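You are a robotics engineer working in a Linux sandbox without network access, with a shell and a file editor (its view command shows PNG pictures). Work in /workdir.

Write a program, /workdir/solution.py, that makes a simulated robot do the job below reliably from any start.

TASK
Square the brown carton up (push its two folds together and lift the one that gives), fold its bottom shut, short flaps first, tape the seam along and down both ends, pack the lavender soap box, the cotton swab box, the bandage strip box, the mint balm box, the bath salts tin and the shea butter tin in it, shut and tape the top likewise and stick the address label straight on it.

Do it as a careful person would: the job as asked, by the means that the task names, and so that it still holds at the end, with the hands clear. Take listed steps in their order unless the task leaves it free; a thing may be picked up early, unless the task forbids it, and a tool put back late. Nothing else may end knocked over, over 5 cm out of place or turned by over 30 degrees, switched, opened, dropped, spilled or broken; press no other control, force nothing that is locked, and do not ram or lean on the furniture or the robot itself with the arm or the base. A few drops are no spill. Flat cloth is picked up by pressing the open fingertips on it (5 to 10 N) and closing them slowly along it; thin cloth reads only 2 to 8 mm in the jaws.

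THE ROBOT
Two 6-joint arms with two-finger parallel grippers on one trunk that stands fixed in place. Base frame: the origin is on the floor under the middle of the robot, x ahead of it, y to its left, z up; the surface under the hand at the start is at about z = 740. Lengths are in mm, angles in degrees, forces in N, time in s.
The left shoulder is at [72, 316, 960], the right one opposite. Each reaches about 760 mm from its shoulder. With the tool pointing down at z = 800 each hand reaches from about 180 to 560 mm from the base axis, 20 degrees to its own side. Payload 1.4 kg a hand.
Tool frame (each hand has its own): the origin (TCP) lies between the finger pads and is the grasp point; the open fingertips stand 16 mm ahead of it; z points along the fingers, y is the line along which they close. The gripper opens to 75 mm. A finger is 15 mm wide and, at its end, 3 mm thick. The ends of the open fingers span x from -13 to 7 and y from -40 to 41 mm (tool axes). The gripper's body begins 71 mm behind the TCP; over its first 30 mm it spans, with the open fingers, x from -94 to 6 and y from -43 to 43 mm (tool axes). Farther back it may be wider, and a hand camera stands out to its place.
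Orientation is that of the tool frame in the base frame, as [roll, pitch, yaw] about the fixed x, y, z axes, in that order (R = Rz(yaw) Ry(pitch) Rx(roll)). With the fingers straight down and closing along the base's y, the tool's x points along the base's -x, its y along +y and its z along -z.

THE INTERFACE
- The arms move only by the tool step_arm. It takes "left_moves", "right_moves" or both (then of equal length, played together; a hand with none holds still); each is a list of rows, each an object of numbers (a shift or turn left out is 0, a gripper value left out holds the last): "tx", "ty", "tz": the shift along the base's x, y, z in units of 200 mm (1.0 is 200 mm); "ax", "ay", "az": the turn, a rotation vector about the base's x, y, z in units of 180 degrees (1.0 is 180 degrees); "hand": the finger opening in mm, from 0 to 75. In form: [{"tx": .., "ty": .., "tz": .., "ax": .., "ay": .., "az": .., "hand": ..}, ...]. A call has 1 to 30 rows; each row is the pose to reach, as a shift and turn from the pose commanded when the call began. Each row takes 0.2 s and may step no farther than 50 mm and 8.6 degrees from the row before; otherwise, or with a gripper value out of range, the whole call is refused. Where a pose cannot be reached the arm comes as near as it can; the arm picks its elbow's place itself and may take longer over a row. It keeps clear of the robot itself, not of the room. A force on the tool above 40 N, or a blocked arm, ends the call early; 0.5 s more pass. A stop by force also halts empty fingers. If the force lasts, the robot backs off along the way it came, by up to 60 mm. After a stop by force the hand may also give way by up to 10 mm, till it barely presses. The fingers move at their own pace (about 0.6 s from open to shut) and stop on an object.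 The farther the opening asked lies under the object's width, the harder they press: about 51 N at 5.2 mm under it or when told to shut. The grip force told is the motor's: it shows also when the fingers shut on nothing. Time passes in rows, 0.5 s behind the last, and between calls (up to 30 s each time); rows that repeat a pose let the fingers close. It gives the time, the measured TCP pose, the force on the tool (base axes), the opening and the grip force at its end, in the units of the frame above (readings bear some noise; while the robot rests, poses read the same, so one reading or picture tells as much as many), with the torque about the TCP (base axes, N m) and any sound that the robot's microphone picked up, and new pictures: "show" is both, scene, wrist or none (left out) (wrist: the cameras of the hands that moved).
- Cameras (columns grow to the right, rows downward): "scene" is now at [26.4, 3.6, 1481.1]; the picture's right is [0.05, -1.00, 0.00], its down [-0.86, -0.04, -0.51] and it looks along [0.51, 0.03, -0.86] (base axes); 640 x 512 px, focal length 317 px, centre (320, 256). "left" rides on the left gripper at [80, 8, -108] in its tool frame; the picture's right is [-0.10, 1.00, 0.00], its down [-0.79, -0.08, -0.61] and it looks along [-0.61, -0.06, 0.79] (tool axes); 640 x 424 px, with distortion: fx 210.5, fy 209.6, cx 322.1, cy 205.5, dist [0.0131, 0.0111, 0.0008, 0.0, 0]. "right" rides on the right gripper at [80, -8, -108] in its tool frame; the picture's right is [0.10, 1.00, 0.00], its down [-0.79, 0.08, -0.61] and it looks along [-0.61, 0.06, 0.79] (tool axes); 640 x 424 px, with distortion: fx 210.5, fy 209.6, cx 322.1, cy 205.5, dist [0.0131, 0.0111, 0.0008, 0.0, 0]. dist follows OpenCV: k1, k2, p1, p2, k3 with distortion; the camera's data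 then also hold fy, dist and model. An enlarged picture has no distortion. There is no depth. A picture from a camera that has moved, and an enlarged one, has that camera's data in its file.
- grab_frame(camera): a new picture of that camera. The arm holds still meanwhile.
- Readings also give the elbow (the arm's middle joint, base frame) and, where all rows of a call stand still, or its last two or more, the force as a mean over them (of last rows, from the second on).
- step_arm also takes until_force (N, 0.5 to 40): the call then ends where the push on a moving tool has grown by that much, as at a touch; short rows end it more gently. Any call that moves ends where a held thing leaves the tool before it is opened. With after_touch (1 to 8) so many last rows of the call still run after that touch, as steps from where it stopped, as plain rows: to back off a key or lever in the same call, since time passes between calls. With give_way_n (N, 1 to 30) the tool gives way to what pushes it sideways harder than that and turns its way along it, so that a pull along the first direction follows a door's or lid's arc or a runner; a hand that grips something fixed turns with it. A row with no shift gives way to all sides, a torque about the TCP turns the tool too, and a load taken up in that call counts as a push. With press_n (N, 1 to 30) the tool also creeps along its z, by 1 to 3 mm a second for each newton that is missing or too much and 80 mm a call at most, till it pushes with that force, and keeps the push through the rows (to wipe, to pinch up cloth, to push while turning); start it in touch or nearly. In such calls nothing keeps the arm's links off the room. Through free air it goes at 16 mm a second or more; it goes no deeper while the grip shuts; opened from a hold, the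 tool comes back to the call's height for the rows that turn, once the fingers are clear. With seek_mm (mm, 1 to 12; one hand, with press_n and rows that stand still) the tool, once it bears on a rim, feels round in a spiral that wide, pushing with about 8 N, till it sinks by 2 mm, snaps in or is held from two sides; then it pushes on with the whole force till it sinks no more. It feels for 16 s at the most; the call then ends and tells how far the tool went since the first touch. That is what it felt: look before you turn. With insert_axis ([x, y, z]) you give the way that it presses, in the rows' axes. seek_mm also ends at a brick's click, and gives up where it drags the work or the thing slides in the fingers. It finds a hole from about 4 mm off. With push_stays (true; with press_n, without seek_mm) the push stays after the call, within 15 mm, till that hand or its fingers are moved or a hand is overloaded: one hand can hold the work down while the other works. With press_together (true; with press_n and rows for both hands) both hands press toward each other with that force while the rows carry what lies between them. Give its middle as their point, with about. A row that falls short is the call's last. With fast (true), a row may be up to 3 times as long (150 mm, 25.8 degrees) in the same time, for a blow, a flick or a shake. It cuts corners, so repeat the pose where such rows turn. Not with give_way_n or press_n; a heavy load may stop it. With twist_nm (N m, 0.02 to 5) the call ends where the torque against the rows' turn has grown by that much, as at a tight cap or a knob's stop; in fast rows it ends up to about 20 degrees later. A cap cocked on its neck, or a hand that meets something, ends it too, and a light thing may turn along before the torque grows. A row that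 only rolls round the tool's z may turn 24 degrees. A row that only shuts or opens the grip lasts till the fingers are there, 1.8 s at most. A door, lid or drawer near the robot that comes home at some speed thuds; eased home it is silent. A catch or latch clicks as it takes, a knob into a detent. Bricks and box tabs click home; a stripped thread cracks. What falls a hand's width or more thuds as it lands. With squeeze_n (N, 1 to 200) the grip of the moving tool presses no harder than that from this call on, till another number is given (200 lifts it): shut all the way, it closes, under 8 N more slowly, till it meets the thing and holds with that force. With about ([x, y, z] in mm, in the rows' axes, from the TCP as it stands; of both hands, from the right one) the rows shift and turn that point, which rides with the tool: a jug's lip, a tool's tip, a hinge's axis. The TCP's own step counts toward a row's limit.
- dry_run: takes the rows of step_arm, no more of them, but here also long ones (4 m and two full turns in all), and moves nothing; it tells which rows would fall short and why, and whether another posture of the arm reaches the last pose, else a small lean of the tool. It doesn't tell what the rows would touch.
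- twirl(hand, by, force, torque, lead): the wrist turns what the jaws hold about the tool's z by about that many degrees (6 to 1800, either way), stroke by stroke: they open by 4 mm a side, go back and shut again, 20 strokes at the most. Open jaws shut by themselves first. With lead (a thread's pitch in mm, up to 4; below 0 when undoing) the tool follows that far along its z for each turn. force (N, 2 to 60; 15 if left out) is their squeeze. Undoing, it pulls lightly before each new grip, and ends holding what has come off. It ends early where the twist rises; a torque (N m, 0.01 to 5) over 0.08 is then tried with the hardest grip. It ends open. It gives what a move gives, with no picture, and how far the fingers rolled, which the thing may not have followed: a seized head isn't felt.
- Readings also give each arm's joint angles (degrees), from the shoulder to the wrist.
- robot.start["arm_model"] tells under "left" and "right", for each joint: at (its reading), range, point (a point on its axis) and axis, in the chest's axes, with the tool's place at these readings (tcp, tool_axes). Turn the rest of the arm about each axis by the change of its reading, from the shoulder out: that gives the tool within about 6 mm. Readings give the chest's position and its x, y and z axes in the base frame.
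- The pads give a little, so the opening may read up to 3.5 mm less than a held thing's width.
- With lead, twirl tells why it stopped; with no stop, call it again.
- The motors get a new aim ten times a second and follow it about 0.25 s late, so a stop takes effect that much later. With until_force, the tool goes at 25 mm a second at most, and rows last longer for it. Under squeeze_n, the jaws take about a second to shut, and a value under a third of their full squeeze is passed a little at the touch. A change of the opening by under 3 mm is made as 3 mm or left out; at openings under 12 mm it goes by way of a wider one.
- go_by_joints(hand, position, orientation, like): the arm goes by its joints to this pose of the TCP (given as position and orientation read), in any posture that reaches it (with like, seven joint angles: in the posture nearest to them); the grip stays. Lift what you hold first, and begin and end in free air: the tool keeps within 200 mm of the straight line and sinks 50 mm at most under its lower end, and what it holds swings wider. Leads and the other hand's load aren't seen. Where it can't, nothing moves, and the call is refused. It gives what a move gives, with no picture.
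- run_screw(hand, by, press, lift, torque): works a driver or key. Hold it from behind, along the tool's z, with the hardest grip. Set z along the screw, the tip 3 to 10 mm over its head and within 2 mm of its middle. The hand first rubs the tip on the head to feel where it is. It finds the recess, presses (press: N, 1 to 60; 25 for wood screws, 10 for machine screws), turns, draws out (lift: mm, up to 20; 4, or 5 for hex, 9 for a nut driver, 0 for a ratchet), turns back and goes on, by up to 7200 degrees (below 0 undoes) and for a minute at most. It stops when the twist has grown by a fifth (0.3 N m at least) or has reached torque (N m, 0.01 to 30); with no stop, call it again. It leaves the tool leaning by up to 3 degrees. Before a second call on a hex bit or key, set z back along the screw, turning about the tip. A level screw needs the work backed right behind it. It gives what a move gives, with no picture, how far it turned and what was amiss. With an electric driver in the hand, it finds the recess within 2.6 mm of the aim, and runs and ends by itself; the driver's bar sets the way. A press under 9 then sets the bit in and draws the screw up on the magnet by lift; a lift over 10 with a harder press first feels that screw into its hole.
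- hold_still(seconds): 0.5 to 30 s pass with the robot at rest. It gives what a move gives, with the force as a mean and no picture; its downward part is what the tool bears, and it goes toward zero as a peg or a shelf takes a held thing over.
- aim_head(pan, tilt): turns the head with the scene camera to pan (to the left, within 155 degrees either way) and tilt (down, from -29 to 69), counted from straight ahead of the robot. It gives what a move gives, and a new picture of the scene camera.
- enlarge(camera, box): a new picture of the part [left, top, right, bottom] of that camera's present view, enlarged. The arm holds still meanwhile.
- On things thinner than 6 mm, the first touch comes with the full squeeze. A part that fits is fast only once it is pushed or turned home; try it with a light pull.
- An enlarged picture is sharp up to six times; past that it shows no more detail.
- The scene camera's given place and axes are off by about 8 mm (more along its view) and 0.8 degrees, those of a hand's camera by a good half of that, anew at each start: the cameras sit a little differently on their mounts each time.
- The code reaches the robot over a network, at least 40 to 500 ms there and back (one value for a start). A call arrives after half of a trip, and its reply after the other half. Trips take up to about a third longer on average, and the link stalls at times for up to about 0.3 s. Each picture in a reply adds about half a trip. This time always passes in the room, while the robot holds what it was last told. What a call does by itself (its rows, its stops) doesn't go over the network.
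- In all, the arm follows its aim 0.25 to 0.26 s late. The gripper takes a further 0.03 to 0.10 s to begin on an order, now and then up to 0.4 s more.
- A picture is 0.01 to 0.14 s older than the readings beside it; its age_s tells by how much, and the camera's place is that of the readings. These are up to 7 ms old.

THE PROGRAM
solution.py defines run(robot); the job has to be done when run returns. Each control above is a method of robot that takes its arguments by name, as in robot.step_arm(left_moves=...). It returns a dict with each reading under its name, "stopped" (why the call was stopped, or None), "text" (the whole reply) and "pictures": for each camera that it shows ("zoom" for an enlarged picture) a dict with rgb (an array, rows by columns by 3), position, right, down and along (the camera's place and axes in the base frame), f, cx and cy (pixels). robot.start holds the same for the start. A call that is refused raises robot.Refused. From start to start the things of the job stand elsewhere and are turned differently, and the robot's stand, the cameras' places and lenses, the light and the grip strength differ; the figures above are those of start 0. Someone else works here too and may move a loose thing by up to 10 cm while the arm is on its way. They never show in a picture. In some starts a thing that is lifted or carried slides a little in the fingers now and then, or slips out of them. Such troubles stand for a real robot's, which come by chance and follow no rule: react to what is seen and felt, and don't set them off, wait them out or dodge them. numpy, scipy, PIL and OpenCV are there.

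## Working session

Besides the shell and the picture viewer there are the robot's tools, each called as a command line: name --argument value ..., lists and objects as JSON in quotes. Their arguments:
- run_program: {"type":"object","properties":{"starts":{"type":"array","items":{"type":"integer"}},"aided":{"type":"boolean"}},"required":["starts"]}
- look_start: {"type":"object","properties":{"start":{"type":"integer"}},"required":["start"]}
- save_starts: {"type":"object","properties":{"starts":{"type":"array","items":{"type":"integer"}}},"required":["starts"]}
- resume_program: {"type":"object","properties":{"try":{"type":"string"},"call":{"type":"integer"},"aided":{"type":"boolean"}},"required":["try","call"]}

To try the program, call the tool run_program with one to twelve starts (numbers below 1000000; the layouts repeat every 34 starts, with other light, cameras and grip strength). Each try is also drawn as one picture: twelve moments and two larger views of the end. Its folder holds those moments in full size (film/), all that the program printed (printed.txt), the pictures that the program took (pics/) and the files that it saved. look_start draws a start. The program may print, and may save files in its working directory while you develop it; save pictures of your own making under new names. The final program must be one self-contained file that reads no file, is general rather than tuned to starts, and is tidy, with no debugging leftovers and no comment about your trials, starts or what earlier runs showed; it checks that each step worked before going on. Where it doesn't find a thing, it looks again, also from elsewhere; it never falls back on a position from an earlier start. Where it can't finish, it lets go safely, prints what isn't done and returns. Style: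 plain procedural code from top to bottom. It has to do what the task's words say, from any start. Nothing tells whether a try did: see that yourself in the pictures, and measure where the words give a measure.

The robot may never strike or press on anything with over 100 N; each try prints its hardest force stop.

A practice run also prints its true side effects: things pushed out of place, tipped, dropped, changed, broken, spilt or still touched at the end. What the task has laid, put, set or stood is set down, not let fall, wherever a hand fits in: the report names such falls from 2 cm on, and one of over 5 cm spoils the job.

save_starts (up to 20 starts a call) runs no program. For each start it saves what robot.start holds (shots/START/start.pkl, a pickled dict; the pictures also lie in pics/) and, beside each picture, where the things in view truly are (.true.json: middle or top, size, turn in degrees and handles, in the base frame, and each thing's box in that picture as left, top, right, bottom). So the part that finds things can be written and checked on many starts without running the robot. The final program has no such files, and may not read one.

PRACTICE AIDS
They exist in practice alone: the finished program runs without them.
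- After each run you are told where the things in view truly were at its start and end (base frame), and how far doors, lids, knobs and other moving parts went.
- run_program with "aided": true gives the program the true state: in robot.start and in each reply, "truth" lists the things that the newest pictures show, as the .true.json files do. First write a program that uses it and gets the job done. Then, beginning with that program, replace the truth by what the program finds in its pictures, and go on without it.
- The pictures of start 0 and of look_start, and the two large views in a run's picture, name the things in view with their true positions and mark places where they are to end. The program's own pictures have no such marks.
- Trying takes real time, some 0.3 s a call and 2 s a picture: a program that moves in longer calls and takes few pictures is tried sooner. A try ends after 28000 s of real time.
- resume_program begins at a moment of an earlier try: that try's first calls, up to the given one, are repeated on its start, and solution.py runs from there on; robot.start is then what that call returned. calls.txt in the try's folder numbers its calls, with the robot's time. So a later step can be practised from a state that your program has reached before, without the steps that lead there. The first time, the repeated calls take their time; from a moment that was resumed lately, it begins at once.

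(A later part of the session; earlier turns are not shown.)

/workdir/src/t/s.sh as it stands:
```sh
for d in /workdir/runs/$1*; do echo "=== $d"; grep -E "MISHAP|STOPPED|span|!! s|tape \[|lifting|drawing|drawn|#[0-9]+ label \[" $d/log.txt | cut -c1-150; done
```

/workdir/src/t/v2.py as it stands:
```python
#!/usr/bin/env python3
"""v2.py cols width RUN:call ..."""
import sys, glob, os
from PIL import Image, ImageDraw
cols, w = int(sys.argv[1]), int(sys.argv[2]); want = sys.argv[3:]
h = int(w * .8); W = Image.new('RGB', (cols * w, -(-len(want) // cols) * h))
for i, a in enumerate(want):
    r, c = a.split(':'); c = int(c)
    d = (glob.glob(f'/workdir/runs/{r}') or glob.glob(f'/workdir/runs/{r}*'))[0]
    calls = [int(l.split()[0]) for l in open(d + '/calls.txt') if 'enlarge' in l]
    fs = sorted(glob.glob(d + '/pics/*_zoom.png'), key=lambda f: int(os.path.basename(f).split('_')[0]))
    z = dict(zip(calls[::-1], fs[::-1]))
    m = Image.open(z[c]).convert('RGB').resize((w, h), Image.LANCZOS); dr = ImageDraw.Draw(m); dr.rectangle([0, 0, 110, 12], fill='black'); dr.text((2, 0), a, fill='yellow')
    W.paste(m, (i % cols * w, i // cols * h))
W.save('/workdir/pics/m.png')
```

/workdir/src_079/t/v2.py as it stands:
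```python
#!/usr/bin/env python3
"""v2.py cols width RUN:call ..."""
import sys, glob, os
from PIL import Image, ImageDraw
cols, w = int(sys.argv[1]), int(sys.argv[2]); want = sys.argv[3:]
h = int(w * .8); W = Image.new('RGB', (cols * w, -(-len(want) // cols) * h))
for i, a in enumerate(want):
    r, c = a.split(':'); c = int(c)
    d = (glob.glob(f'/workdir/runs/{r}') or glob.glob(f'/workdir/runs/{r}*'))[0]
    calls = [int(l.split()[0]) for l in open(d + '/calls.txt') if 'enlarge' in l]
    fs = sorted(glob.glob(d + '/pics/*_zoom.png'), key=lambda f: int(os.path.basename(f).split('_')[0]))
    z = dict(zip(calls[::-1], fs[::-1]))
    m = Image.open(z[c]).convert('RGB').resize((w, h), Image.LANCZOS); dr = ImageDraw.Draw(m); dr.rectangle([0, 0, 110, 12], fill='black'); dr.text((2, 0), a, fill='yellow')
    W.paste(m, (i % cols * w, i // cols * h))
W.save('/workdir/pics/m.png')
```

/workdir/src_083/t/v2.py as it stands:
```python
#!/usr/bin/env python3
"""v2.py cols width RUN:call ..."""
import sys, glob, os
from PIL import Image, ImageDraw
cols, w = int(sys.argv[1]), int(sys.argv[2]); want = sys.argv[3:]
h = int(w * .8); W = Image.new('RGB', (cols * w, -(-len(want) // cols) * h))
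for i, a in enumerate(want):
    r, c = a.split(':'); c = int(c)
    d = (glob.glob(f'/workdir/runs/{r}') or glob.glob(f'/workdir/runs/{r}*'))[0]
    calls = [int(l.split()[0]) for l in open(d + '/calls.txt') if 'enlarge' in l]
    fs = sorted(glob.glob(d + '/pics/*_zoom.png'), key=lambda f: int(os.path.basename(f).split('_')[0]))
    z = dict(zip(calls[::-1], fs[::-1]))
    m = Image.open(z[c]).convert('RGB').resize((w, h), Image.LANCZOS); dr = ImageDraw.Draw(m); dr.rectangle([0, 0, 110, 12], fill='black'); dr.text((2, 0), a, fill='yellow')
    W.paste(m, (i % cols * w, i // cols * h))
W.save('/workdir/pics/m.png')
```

```bash
cd /workdir; sed -n '/stage 1/,$p' runs/087_start19/log.txt | cut -c1-190; echo; sed -n '/stage 2/,/stage 3/p' runs/087_start6/log.txt | grep -E "saw|drag"| cut -c1-190; sed -n '/stage 7/,$p' runs/087_start6/log.txt | cut -c1-190; echo; sed -n '/stage 2/,/stage 3/p' runs/087_start21/log.txt | cut -c1-190; python3 src/t/v2.py 3 460 087_start6:281 087_start6:282 087_start6:283 087_start6:286 087_start19:94 087_start19:76
```

```text
#53 == stage 1 finding the things t=79
#55   saw address label [408.9 -473.1] -93.4 score 0.88 err [-2.1 0.9] -0.4
#56   saw address label [408.9 -473.1] -93.4 score 0.88 err [-2.1 0.9] -0.4
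#57   saw red tape gun [390.4 -345.5] -4.3 score 0.70 1.00 err [-1.6 0.5] -1.3
#58   saw lavender soap box [526.7 397.4] 122.9 score 0.70 err [-2.3 0.4] 1.9
#59   saw cotton swab box [583.8 303.8] 121.2 score 0.71 err [-2.2 0.8] 0.2
#60   saw bandage strip box [453.8 352.8] 122.5 score 0.72 err [-2.2 -0.2] 1.5
#61   saw mint balm box [510.4 258.8] 121.2 score 0.69 err [-2.6 -0.2] 0.2
#62   saw bath salts tin [384.6 311] 0.0 score 0.64 err [-3.4 -1] 59.0
#63   saw shea butter tin [441.9 217.4] 0.0 score 0.72 err [-3.1 -0.6] 59.0
#64   saw flat [393.4 -83.2] -97.1 score 1.04 err [1.8 0.2] -0.1
#65 == stage 2 squaring the carton up t=92
#68 dragged  | l p[405 36 762] e[-4 -10 10] a[-4 2 0] F[-4 -0 7] g0 | r p[399 -167 763] e[-11 1 7] a[2 3 -0] F[-4 -4 8] g0
#71   saw flat [419.9 -68.7] -95.1 score 0.97 err [1.6 0.1] -0.1
#74 dragged  | l p[404 35 762] e[-1 -14 11] a[-5 1 -0] F[1 -2 6] g0 | r p[396 -164 764] e[-11 2 6] a[1 3 -0] F[-4 -1 5] g0
#77   saw flat [422.5 -67.1] -94.5 score 0.96 err [1.9 -0.2] -0.5
#80 dragged  | l p[403 36 762] e[2 -14 12] a[-5 0 -0] F[2 -1 6] g0 | r p[394 -164 764] e[-9 1 6] a[1 3 -0] F[-4 -2 5] g0
#83   saw flat [422.5 -66.1] -94.0 score 0.96 err [1.9 -0.2] 0.0
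#86 dragged  | l p[403 37 762] e[1 -13 12] a[-4 0 -0] F[2 -1 9] g0 | r p[394 -163 763] e[-11 2 5] a[1 3 -0] F[-5 -1 7] g0
#89   saw flat [422.5 -66.1] -94.0 score 0.96 err [0.5 -0.2] -1.0
#94 STOPPED the flat carton does not slide
#95 END c[426 11 742] y-93.0 t0 
#95 END [411 -474 824] y-93.0 t0 [392 -346 778] y-3.0 t0

#75 dragged  | l p[436 70 762] e[-1 -11 10] a[-4 1 0] F[2 -1 8] g0 | r p[426 -132 764] e[-11 3 8] a[2 4 -0] F[-4 -2 7] g0
#78   saw flat [450.5 -33.4] -95.5 score 1.11 err [10.2 0.3] -0.5
#81 dragged  | l p[433 70 762] e[4 -13 12] a[-5 -0 0] F[1 -2 7] g0 | r p[419 -131 765] e[-12 1 7] a[1 3 -0] F[-2 -4 7] g0
#84   saw flat [450 -31.6] -94.1 score 1.07 err [11.4 0.2] -0.1
#87 dragged  | l p[432 71 762] e[-1 -12 11] a[-5 1 0] F[2 -0 8] g0 | r p[422 -128 765] e[-11 4 7] a[2 3 -0] F[-5 -2 7] g0
#90   saw flat [451.9 -29] -93.5 score 1.07 err [9.9 0.9] -0.5
#105   saw tube [444.9 -65.8] -93.9 score 1.12 0.59 err [5.9 3.2] 0.1
#275 == stage 7 packing t=582
#276   saw lavender soap box [441.8 251.3] 141.9 score 0.72 err [6.8 0.3] -1.1
#277   saw no cotton swab box [347 318 764]
#278   saw no cotton swab box [347 318 764]
#280   saw no cotton swab box [347 318 764]
#283   saw no cotton swab box [347 318 764]
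#289 STOPPED the cotton swab box is not to be seen
#290 END c[398 -39 790] y-136.0 t90 
#290 END [430 -448 824] y-90.0 t0 [301 -394 778] y-91.0 t0

#65 == stage 2 squaring the carton up t=113
#68 dragged  | l p[473 174 762] e[-5 -7 9] a[-2 2 1] F[2 0 7] g0 | r p[471 -29 763] e[-5 6 9] a[3 2 -0] F[-4 -2 8] g0
#71   saw flat [496.2 76] -90.5 score 1.00
#73 down  | l p[499 279 754] e[-1 -6 8] a[-2 0 0] F[-2 -1 7] g0 | r p[493 -123 754] e[-4 7 6] a[1 1 -0] F[0 3 6] g0
#73 -1.13
#75 squeezed  | l p[498 273 754] e[1 16 -2] a[4 -1 -1] F[-5 7 6] g0 | r p[494 -101 755] e[-4 -26 -4] a[-7 1 1] F[-8 -11 0] g0
#75   span 366.20 384
#76 squeezed  | l p[497 267 755] e[5 56 -22] a[15 -3 -3] F[-3 24 6] g0 | r p[491 -95 756] e[-7 -74 -22] a[-19 0 1] F[2 -25 2] g0
#76   span 353.20 354
#77 9  | l p[497 267 755] e[5 56 -22] a[15 -3 -3] F[-3 25 7] g0 | r p[490 -94 778] e[-7 -75 -22] a[-19 0 1] F[-3 -26 0] g0
#78 68  | l p[499 280 753] e[1 13 1] a[3 -0 -1] F[2 7 7] g0 | r p[482 -70 875] e[-12 -66 -13] a[-17 2 0] F[6 -21 8] g0
#78   span 362.49 312
#79 MISHAP the carton tilts but does not open
#85   saw flat [495.7 77.4] -90.1 score 1.00 0.65
#85 
#87 down  | l p[497 282 753] e[-1 -4 7] a[-1 0 0] F[5 1 8] g0 | r p[494 -123 753] e[-4 6 6] a[1 1 -0] F[-0 2 5] g0
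#87 -1.84
#89 squeezed  | l p[496 277 754] e[1 19 -2] a[5 -1 -1] F[-0 10 6] g0 | r p[495 -96 755] e[-3 -23 -3] a[-6 0 1] F[-6 -10 0] g0
#89   span 365.55 384
#90 squeezed  | l p[495 272 755] e[5 59 -22] a[16 -3 -3] F[-4 26 5] g0 | r p[493 -90 757] e[-5 -71 -19] a[-18 0 1] F[-6 -27 2] g0
#90   span 353.08 354
#91 9  | l p[495 272 755] e[5 59 -22] a[16 -3 -3] F[-3 26 7] g0 | r p[490 -88 780] e[-7 -71 -21] a[-18 0 1] F[8 -20 1] g0
#92 68  | l p[497 279 754] e[1 10 1] a[2 -0 -0] F[6 7 7] g0 | r p[494 -10 884] e[-1 -7 -4] a[-2 0 0] F[-0 -4 0] g0
#92   span 305.49 312
#95 135  | l p[495 165 756] e[1 8 -10] a[3 -0 0] F[-1 4 -6] g0 | r p[489 1 856] e[-5 -10 14] a[-1 1 0] F[4 -9 20] g0
#100   saw tube [493.5 44.1] -90.4 score 1.02 0.64 err [2.5 4.1] 0.6
#100 c[491 40 742] y-91.0 t0 
#101 == stage 3 standing it bottom up t=237Traceback (most recent call last):
  File "/workdir/src/t/v2.py", line 13, in <module>
    m = Image.open(z[c]).convert('RGB').resize((w, h), Image.LANCZOS); dr = ImageDraw.Draw(m); dr.rectangle([0, 0, 110, 12], fill='black'); dr.text((2, 0), a, fill='yellow')
                   ~^^^
KeyError: 281
```

View /workdir/pics/m.png

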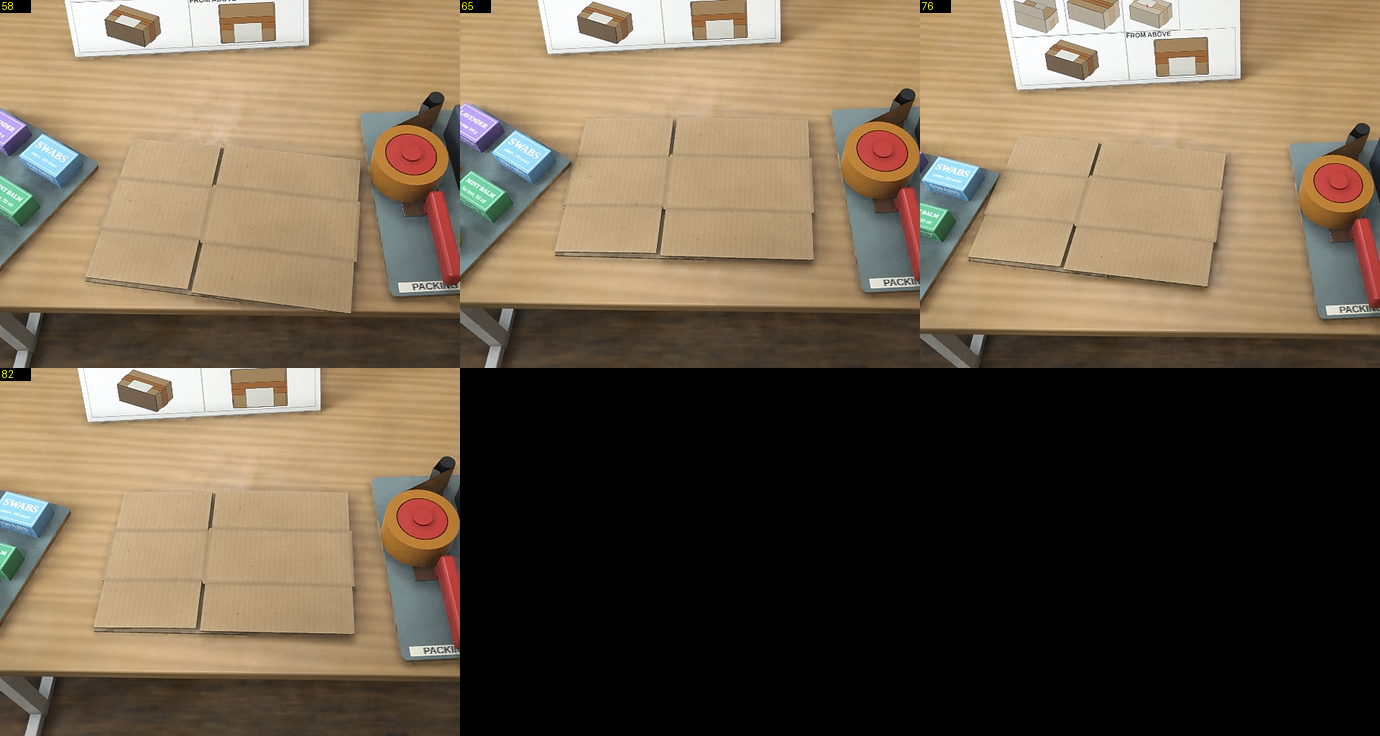

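```bash
cd /workdir; python3 src/t/v2.py 3 460 087_start6:277 087_start6:280 087_start6:283 087_start19:89 087_start19:64 087_start6:90
```

```text
(no output)
```

View /workdir/pics/m.png

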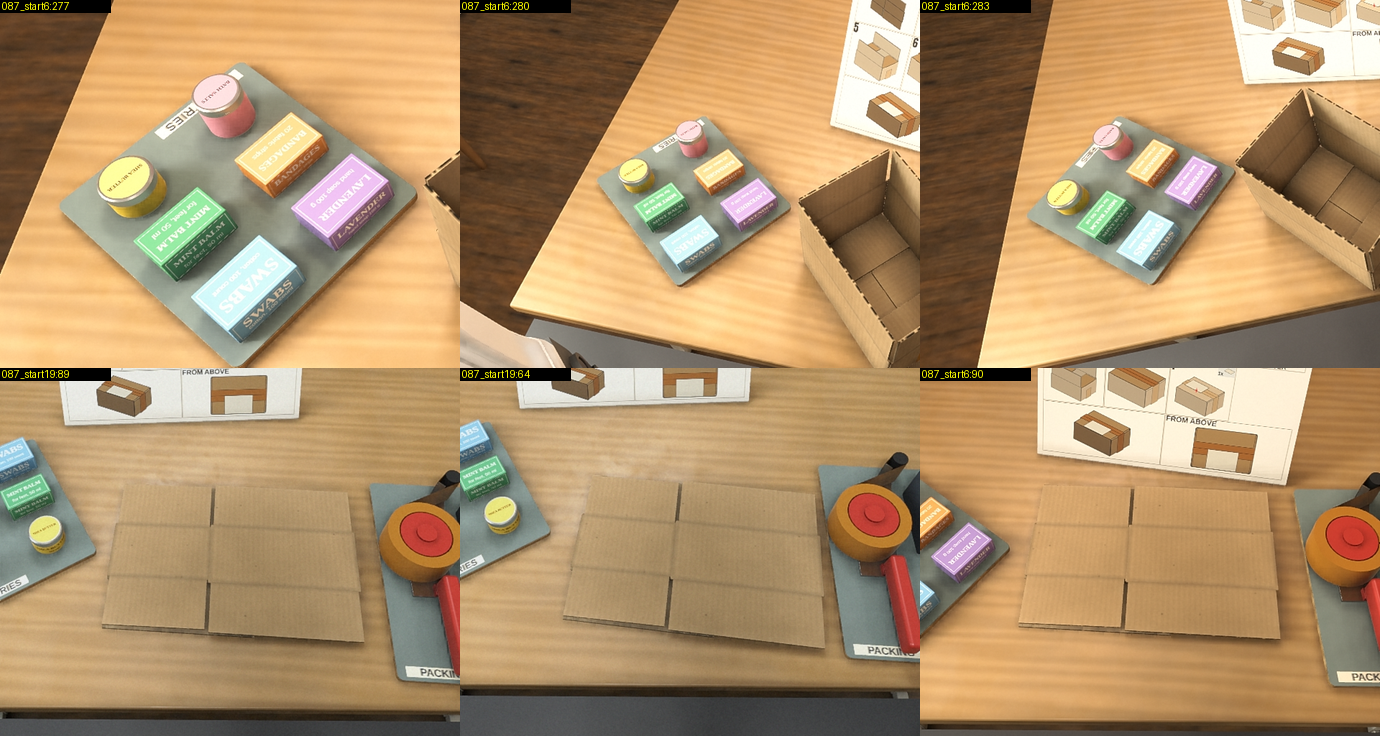

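save_starts --starts '[100,101,102,103,104,105,106,107,108,109,110,111,112,113,114,115,116,117,118,119]'

```text
shots/100: start.pkl, pics/000_scene.true.json, pics/000_right.true.json, pics/000_left.true.json
shots/101: start.pkl, pics/000_scene.true.json, pics/000_right.true.json, pics/000_left.true.json
shots/102: start.pkl, pics/000_scene.true.json, pics/000_right.true.json, pics/000_left.true.json
shots/103: start.pkl, pics/000_scene.true.json, pics/000_right.true.json, pics/000_left.true.json
shots/104: start.pkl, pics/000_scene.true.json, pics/000_right.true.json, pics/000_left.true.json
shots/105: start.pkl, pics/000_scene.true.json, pics/000_right.true.json, pics/000_left.true.json
shots/106: start.pkl, pics/000_scene.true.json, pics/000_right.true.json, pics/000_left.true.json
shots/107: start.pkl, pics/000_scene.true.json, pics/000_right.true.json, pics/000_left.true.json
shots/108: start.pkl, pics/000_scene.true.json, pics/000_right.true.json, pics/000_left.true.json
shots/109: start.pkl, pics/000_scene.true.json, pics/000_right.true.json, pics/000_left.true.json
shots/110: start.pkl, pics/000_scene.true.json, pics/000_right.true.json, pics/000_left.true.json
shots/111: start.pkl, pics/000_scene.true.json, pics/000_right.true.json, pics/000_left.true.json
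shots/112: start.pkl, pics/000_scene.true.json, pics/000_right.true.json, pics/000_left.true.json
shots/113: start.pkl, pics/000_scene.true.json, pics/000_right.true.json, pics/000_left.true.json
shots/114: start.pkl, pics/000_scene.true.json, pics/000_right.true.json, pics/000_left.true.json
shots/115: start.pkl, pics/000_scene.true.json, pics/000_right.true.json, pics/000_left.true.json
shots/116: start.pkl, pics/000_scene.true.json, pics/000_right.true.json, pics/000_left.true.json
shots/117: start.pkl, pics/000_scene.true.json, pics/000_right.true.json, pics/000_left.true.json
shots/118: start.pkl, pics/000_scene.true.json, pics/000_right.true.json, pics/000_left.true.json
shots/119: start.pkl, pics/000_scene.true.json, pics/000_right.true.json, pics/000_left.true.json
```

save_starts --starts '[120,121,122,123,124,125,126,127,128,129,130,131,132,133,134,135,136,137,138,139]'

```text
shots/120: start.pkl, pics/000_scene.true.json, pics/000_right.true.json, pics/000_left.true.json
shots/121: start.pkl, pics/000_scene.true.json, pics/000_right.true.json, pics/000_left.true.json
shots/122: start.pkl, pics/000_scene.true.json, pics/000_right.true.json, pics/000_left.true.json
shots/123: start.pkl, pics/000_scene.true.json, pics/000_right.true.json, pics/000_left.true.json
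shots/124: start.pkl, pics/000_scene.true.json, pics/000_right.true.json, pics/000_left.true.json
shots/125: start.pkl, pics/000_scene.true.json, pics/000_right.true.json, pics/000_left.true.json
shots/126: start.pkl, pics/000_scene.true.json, pics/000_right.true.json, pics/000_left.true.json
shots/127: start.pkl, pics/000_scene.true.json, pics/000_right.true.json, pics/000_left.true.json
shots/128: start.pkl, pics/000_scene.true.json, pics/000_right.true.json, pics/000_left.true.json
shots/129: start.pkl, pics/000_scene.true.json, pics/000_right.true.json, pics/000_left.true.json
shots/130: start.pkl, pics/000_scene.true.json, pics/000_right.true.json, pics/000_left.true.json
shots/131: start.pkl, pics/000_scene.true.json, pics/000_right.true.json, pics/000_left.true.json
shots/132: start.pkl, pics/000_scene.true.json, pics/000_right.true.json, pics/000_left.true.json
shots/133: start.pkl, pics/000_scene.true.json, pics/000_right.true.json, pics/000_left.true.json
shots/134: start.pkl, pics/000_scene.true.json, pics/000_right.true.json, pics/000_left.true.json
shots/135: start.pkl, pics/000_scene.true.json, pics/000_right.true.json, pics/000_left.true.json
shots/136: start.pkl, pics/000_scene.true.json, pics/000_right.true.json, pics/000_left.true.json
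shots/137: start.pkl, pics/000_scene.true.json, pics/000_right.true.json, pics/000_left.true.json
shots/138: start.pkl, pics/000_scene.true.json, pics/000_right.true.json, pics/000_left.true.json
shots/139: start.pkl, pics/000_scene.true.json, pics/000_right.true.json, pics/000_left.true.json
```

```bash
cd /workdir; wc -l src/*.py; ls runs | tail -20
```

```text
  195 src/a_kin.py
  140 src/b_motion.py
  114 src/c_vision.py
  103 src/d_calib.py
  177 src/e_things.py
  110 src/f_square.py
  105 src/g_shut.py
  192 src/h_tape.py
   61 src/i_turn.py
  252 src/j_pack.py
  113 src/k_label.py
   26 src/mk.py
  147 src/y_dbg.py
  137 src/z_run.py
 1872 total
081_start9
082_start1
082_start16
082_start26
082_start9
083_start9
084_start9
085_start9
086_start0
086_start1
086_start16
086_start21
086_start26
086_start33
087_start1
087_start19
087_start21
087_start28
087_start5
087_start6
```

```bash
cd /workdir/src; cat f_square.py
```

```text
# ---------------------------------------------------------------- squaring the carton up and turning it over

def leaning(hand, yaw, lean):
    """Fingers that point down and lean out to the hand's own side of the carton, the camera toward the robot."""
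    v = frame(yaw)[1]
    return rot(v, -SIDE[hand] * lean) @ tool_axes(-Z, -v)


def slide_flat(robot):
    """Slides the flat carton under two fingertips to where both its folds have room."""
    def press(hand, t, height, down, drag=0):
        place = spot(partway(box, goal, t), 3 - 90 * SIDE[hand], -25, 12 + height)
        return pushing(hand, place, leaning(hand, -90, 35), drag * unit(goal[0] - box[0]) - down * Z)
    label, board = state['label'][0], state['board']
    corner = min(spot(board, *a)[1] for a, _ in rectangle(*board[2][:2], 0))
    goal = vec(min(490, label[0] + 15), np.clip(corner - 208, label[1] + 406, label[1] + 428), TABLE), -90
    for slack in (6, 6, 8, 14):
        box = state['carton']
        if close_to(box, goal, 14, 4) and abs(box[0][1] - goal[0][1]) < slack:
            return
        move_both(robot, press, [(0, 170, 0), (0, 30, 0)], grips={'left': 0, 'right': 0})
        move_both(robot, press, [(0, -2, 0), (0, -2, 6)], mm=8)
        move_both(robot, press, [(t, -2, 6, 5) for t in np.linspace(0, 1, 5)] + [(1, -2, 6, 3)], mm=12, rest=1)
        hands('dragged')  # dbg
        move_both(robot, press, [(1, -3, 0), (1, 50, 0)], mm=12)
        park(robot)
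        state['carton'] = goal
        find_carton(robot, mm=130, deg=28)
    raise Trouble('the flat carton does not slide')


def open_tube(robot):
    """Pushes the two folds together, lifts the right one and bends the tube past square, so that it springs back to square."""
    def left(off, height, lean, down=0, push=0, slide=0):
        return pushing('left', spot(box, slide - 191 - off, 0, height), leaning('left', box[1], lean), push * u - down * Z)

    def right(angle, push, slide=0, off=0, down=0):
        along = 35 + slide + off + 154 * cs(angle)[0] + np.interp(angle, [0, 90, 135], [2, 5, 24])
        height = 154 * cs(angle)[1] + np.interp(angle, [0, 40, 90, 135], [low, -8, -18, -16])
        way = -rot(v, -angle * np.interp(angle, [90, 135], [0.2, 0.45])) @ u
        R = rot(Z, 20 * (angle == 0 and off > 0)) @ leaning('right', box[1], np.interp(angle, [10, 60], [6, 20]))
        return pushing('right', spot(box, along, 0, height), R, push * way - down * Z)

    def expect_span(length, what):
        say('  span', norm(tip('left') - tip('right')), length)  # dbg
        if abs(norm(tip('left') - tip('right')) - length) > 24:
            move(robot, left=left(6, 0, 22), right=right(3, 2), mm=8)
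            raise Mishap(what)
    slide_flat(robot)
    box, low, shift = state['carton'], -3, 115
    u, v = frame(box[1])
    move(robot, left=[left(6, h, 22) for h in (120, 20)], right=[up(right(0, 0, off=12), h) for h in (125, 25)], grips={'left': 0, 'right': 0})
    move(robot, left=[left(6, 0, 22), left(6, -2, 22, 6)], right=[right(0, 0, off=12, down=f) for f in (0, 6)], mm=6, rest=1)
    low = np.clip(tip('right')[2] - TABLE + 1, -6, 4)
    hands('down'); say(low)  # dbg
    move(robot, right=[up(right(0, 0, off=12), 1), right(0, 3, -8)], mm=6)
    for force, span in (9, 384), (24, 354):
        move(robot, left=left(6, -1, 22, 5, force - 1), right=right(0, force, -8, down=2), mm=6, rest=1)
        hands('squeezed')  # dbg
        expect_span(span, 'the fingertips have missed the folds')
    move(robot, right=right(9, 24, -8), mm=3, rest=1)
    hands('9')  # dbg
    stages = ((20, 19), (35, 11), (50, 7), (68, 5))
    move(robot, left=[left(6, -1, 22, 5, f) for _, f in stages], right=[right(a, f, -8) for a, f in stages], mm=7, rest=1)
    hands('68')  # dbg
    expect_span(312, 'the carton tilts but does not open')
    see('68')  # dbg
    move(robot, left=[left(4, 14, 22, 0, 4), left(0, 14, 30, 0, 4, 0.6 * shift), left(0, 14, 55, 0, 4, shift)],
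         right=[right(68, 4, -6), right(68, 4, 0.6 * shift), right(72, 4, shift)], mm=10, deg=4, rest=1)
    move(robot, left=left(2, 9, 55, 0, 6, shift), right=[right(a, 6, shift) for a in (75, 90, 105)], mm=8, rest=1)
    move(robot, right=[right(a, 7, shift) for a in (120, 135)], mm=8, rest=1)
    hands('135'); see('135')  # dbg
    wait(robot, 8)
    move(robot, left=left(8, 10, 55, slide=shift), right=[right(120, 3, shift), right(100, 0, shift, 4), right(85, 0, shift, 20)], mm=10)
    move(robot, left=[left(40, 30, 55, slide=shift), left(110, 200, 40, slide=shift)], right=up(right(85, 0, shift, 60), 130))
    park(robot)
    state['carton'] = spot(box, shift - 77), box[1]


def stand_up(robot, goal):
    """The left hand takes the lying carton by its upper near flap and stands it on its far end, at the goal."""
    box, depth = state['carton'], min(LYING[state['shape']][1], 246)
    edges = (spot(box, 0, depth / 2), box[1]), (spot(goal, 8, -80), goal[1])

    def hold(t, turn, tool_turn, back=0, lift=0):
        edge, yaw = partway(*edges, t)
        u, v = frame(yaw)
        R = rot(u, -tool_turn) @ tool_axes(u + v, -u)
        return edge + rot(u, -turn) @ ((22 - depth) * v + 154 * Z - 15 * u) - back * R[:, 2] + lift * Z, R
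    move(robot, left=[hold(0, 0, 24, 70, 70), hold(0, 0, 14, 55, 4)], grips={'left': 50}, rest=1)
    move(robot, left=hold(0, 0, 14, 0, 4), mm=12, rest=1)
    hands('at flap', ['left'])  # dbg
    pinch_flap(robot, 30)
    hands('gripped', ['left']); see('gripped')  # dbg
    way = [hold(min(1, 1.4 * t), 86 * t, max(14, 86 * t), 0, 28 * min(1, 4 * t, 4.3 - 4 * t)) for t in np.linspace(0.1, 1, 10)]
    move(robot, left=way, mm=15, deg=4)
    move(robot, left=hold(1, 90, 86, 0, -5), mm=6, rest=1)
    state['carton'] = goal
    hands('down', ['left']); see('down')  # dbg
    grip(robot, 'left', 40)
    move(robot, left=hold(1, 90, 86, 70), mm=15)
    park(robot, 'left')


def closing_place():
    """Where the carton stands best for shutting it, clear of the card, the boards and the table's edge."""
    label = state['label'][0]
    return vec(np.clip(470, label[0] - 100, label[0] - 5), max(-30, label[1] + 342), TABLE), -66
```

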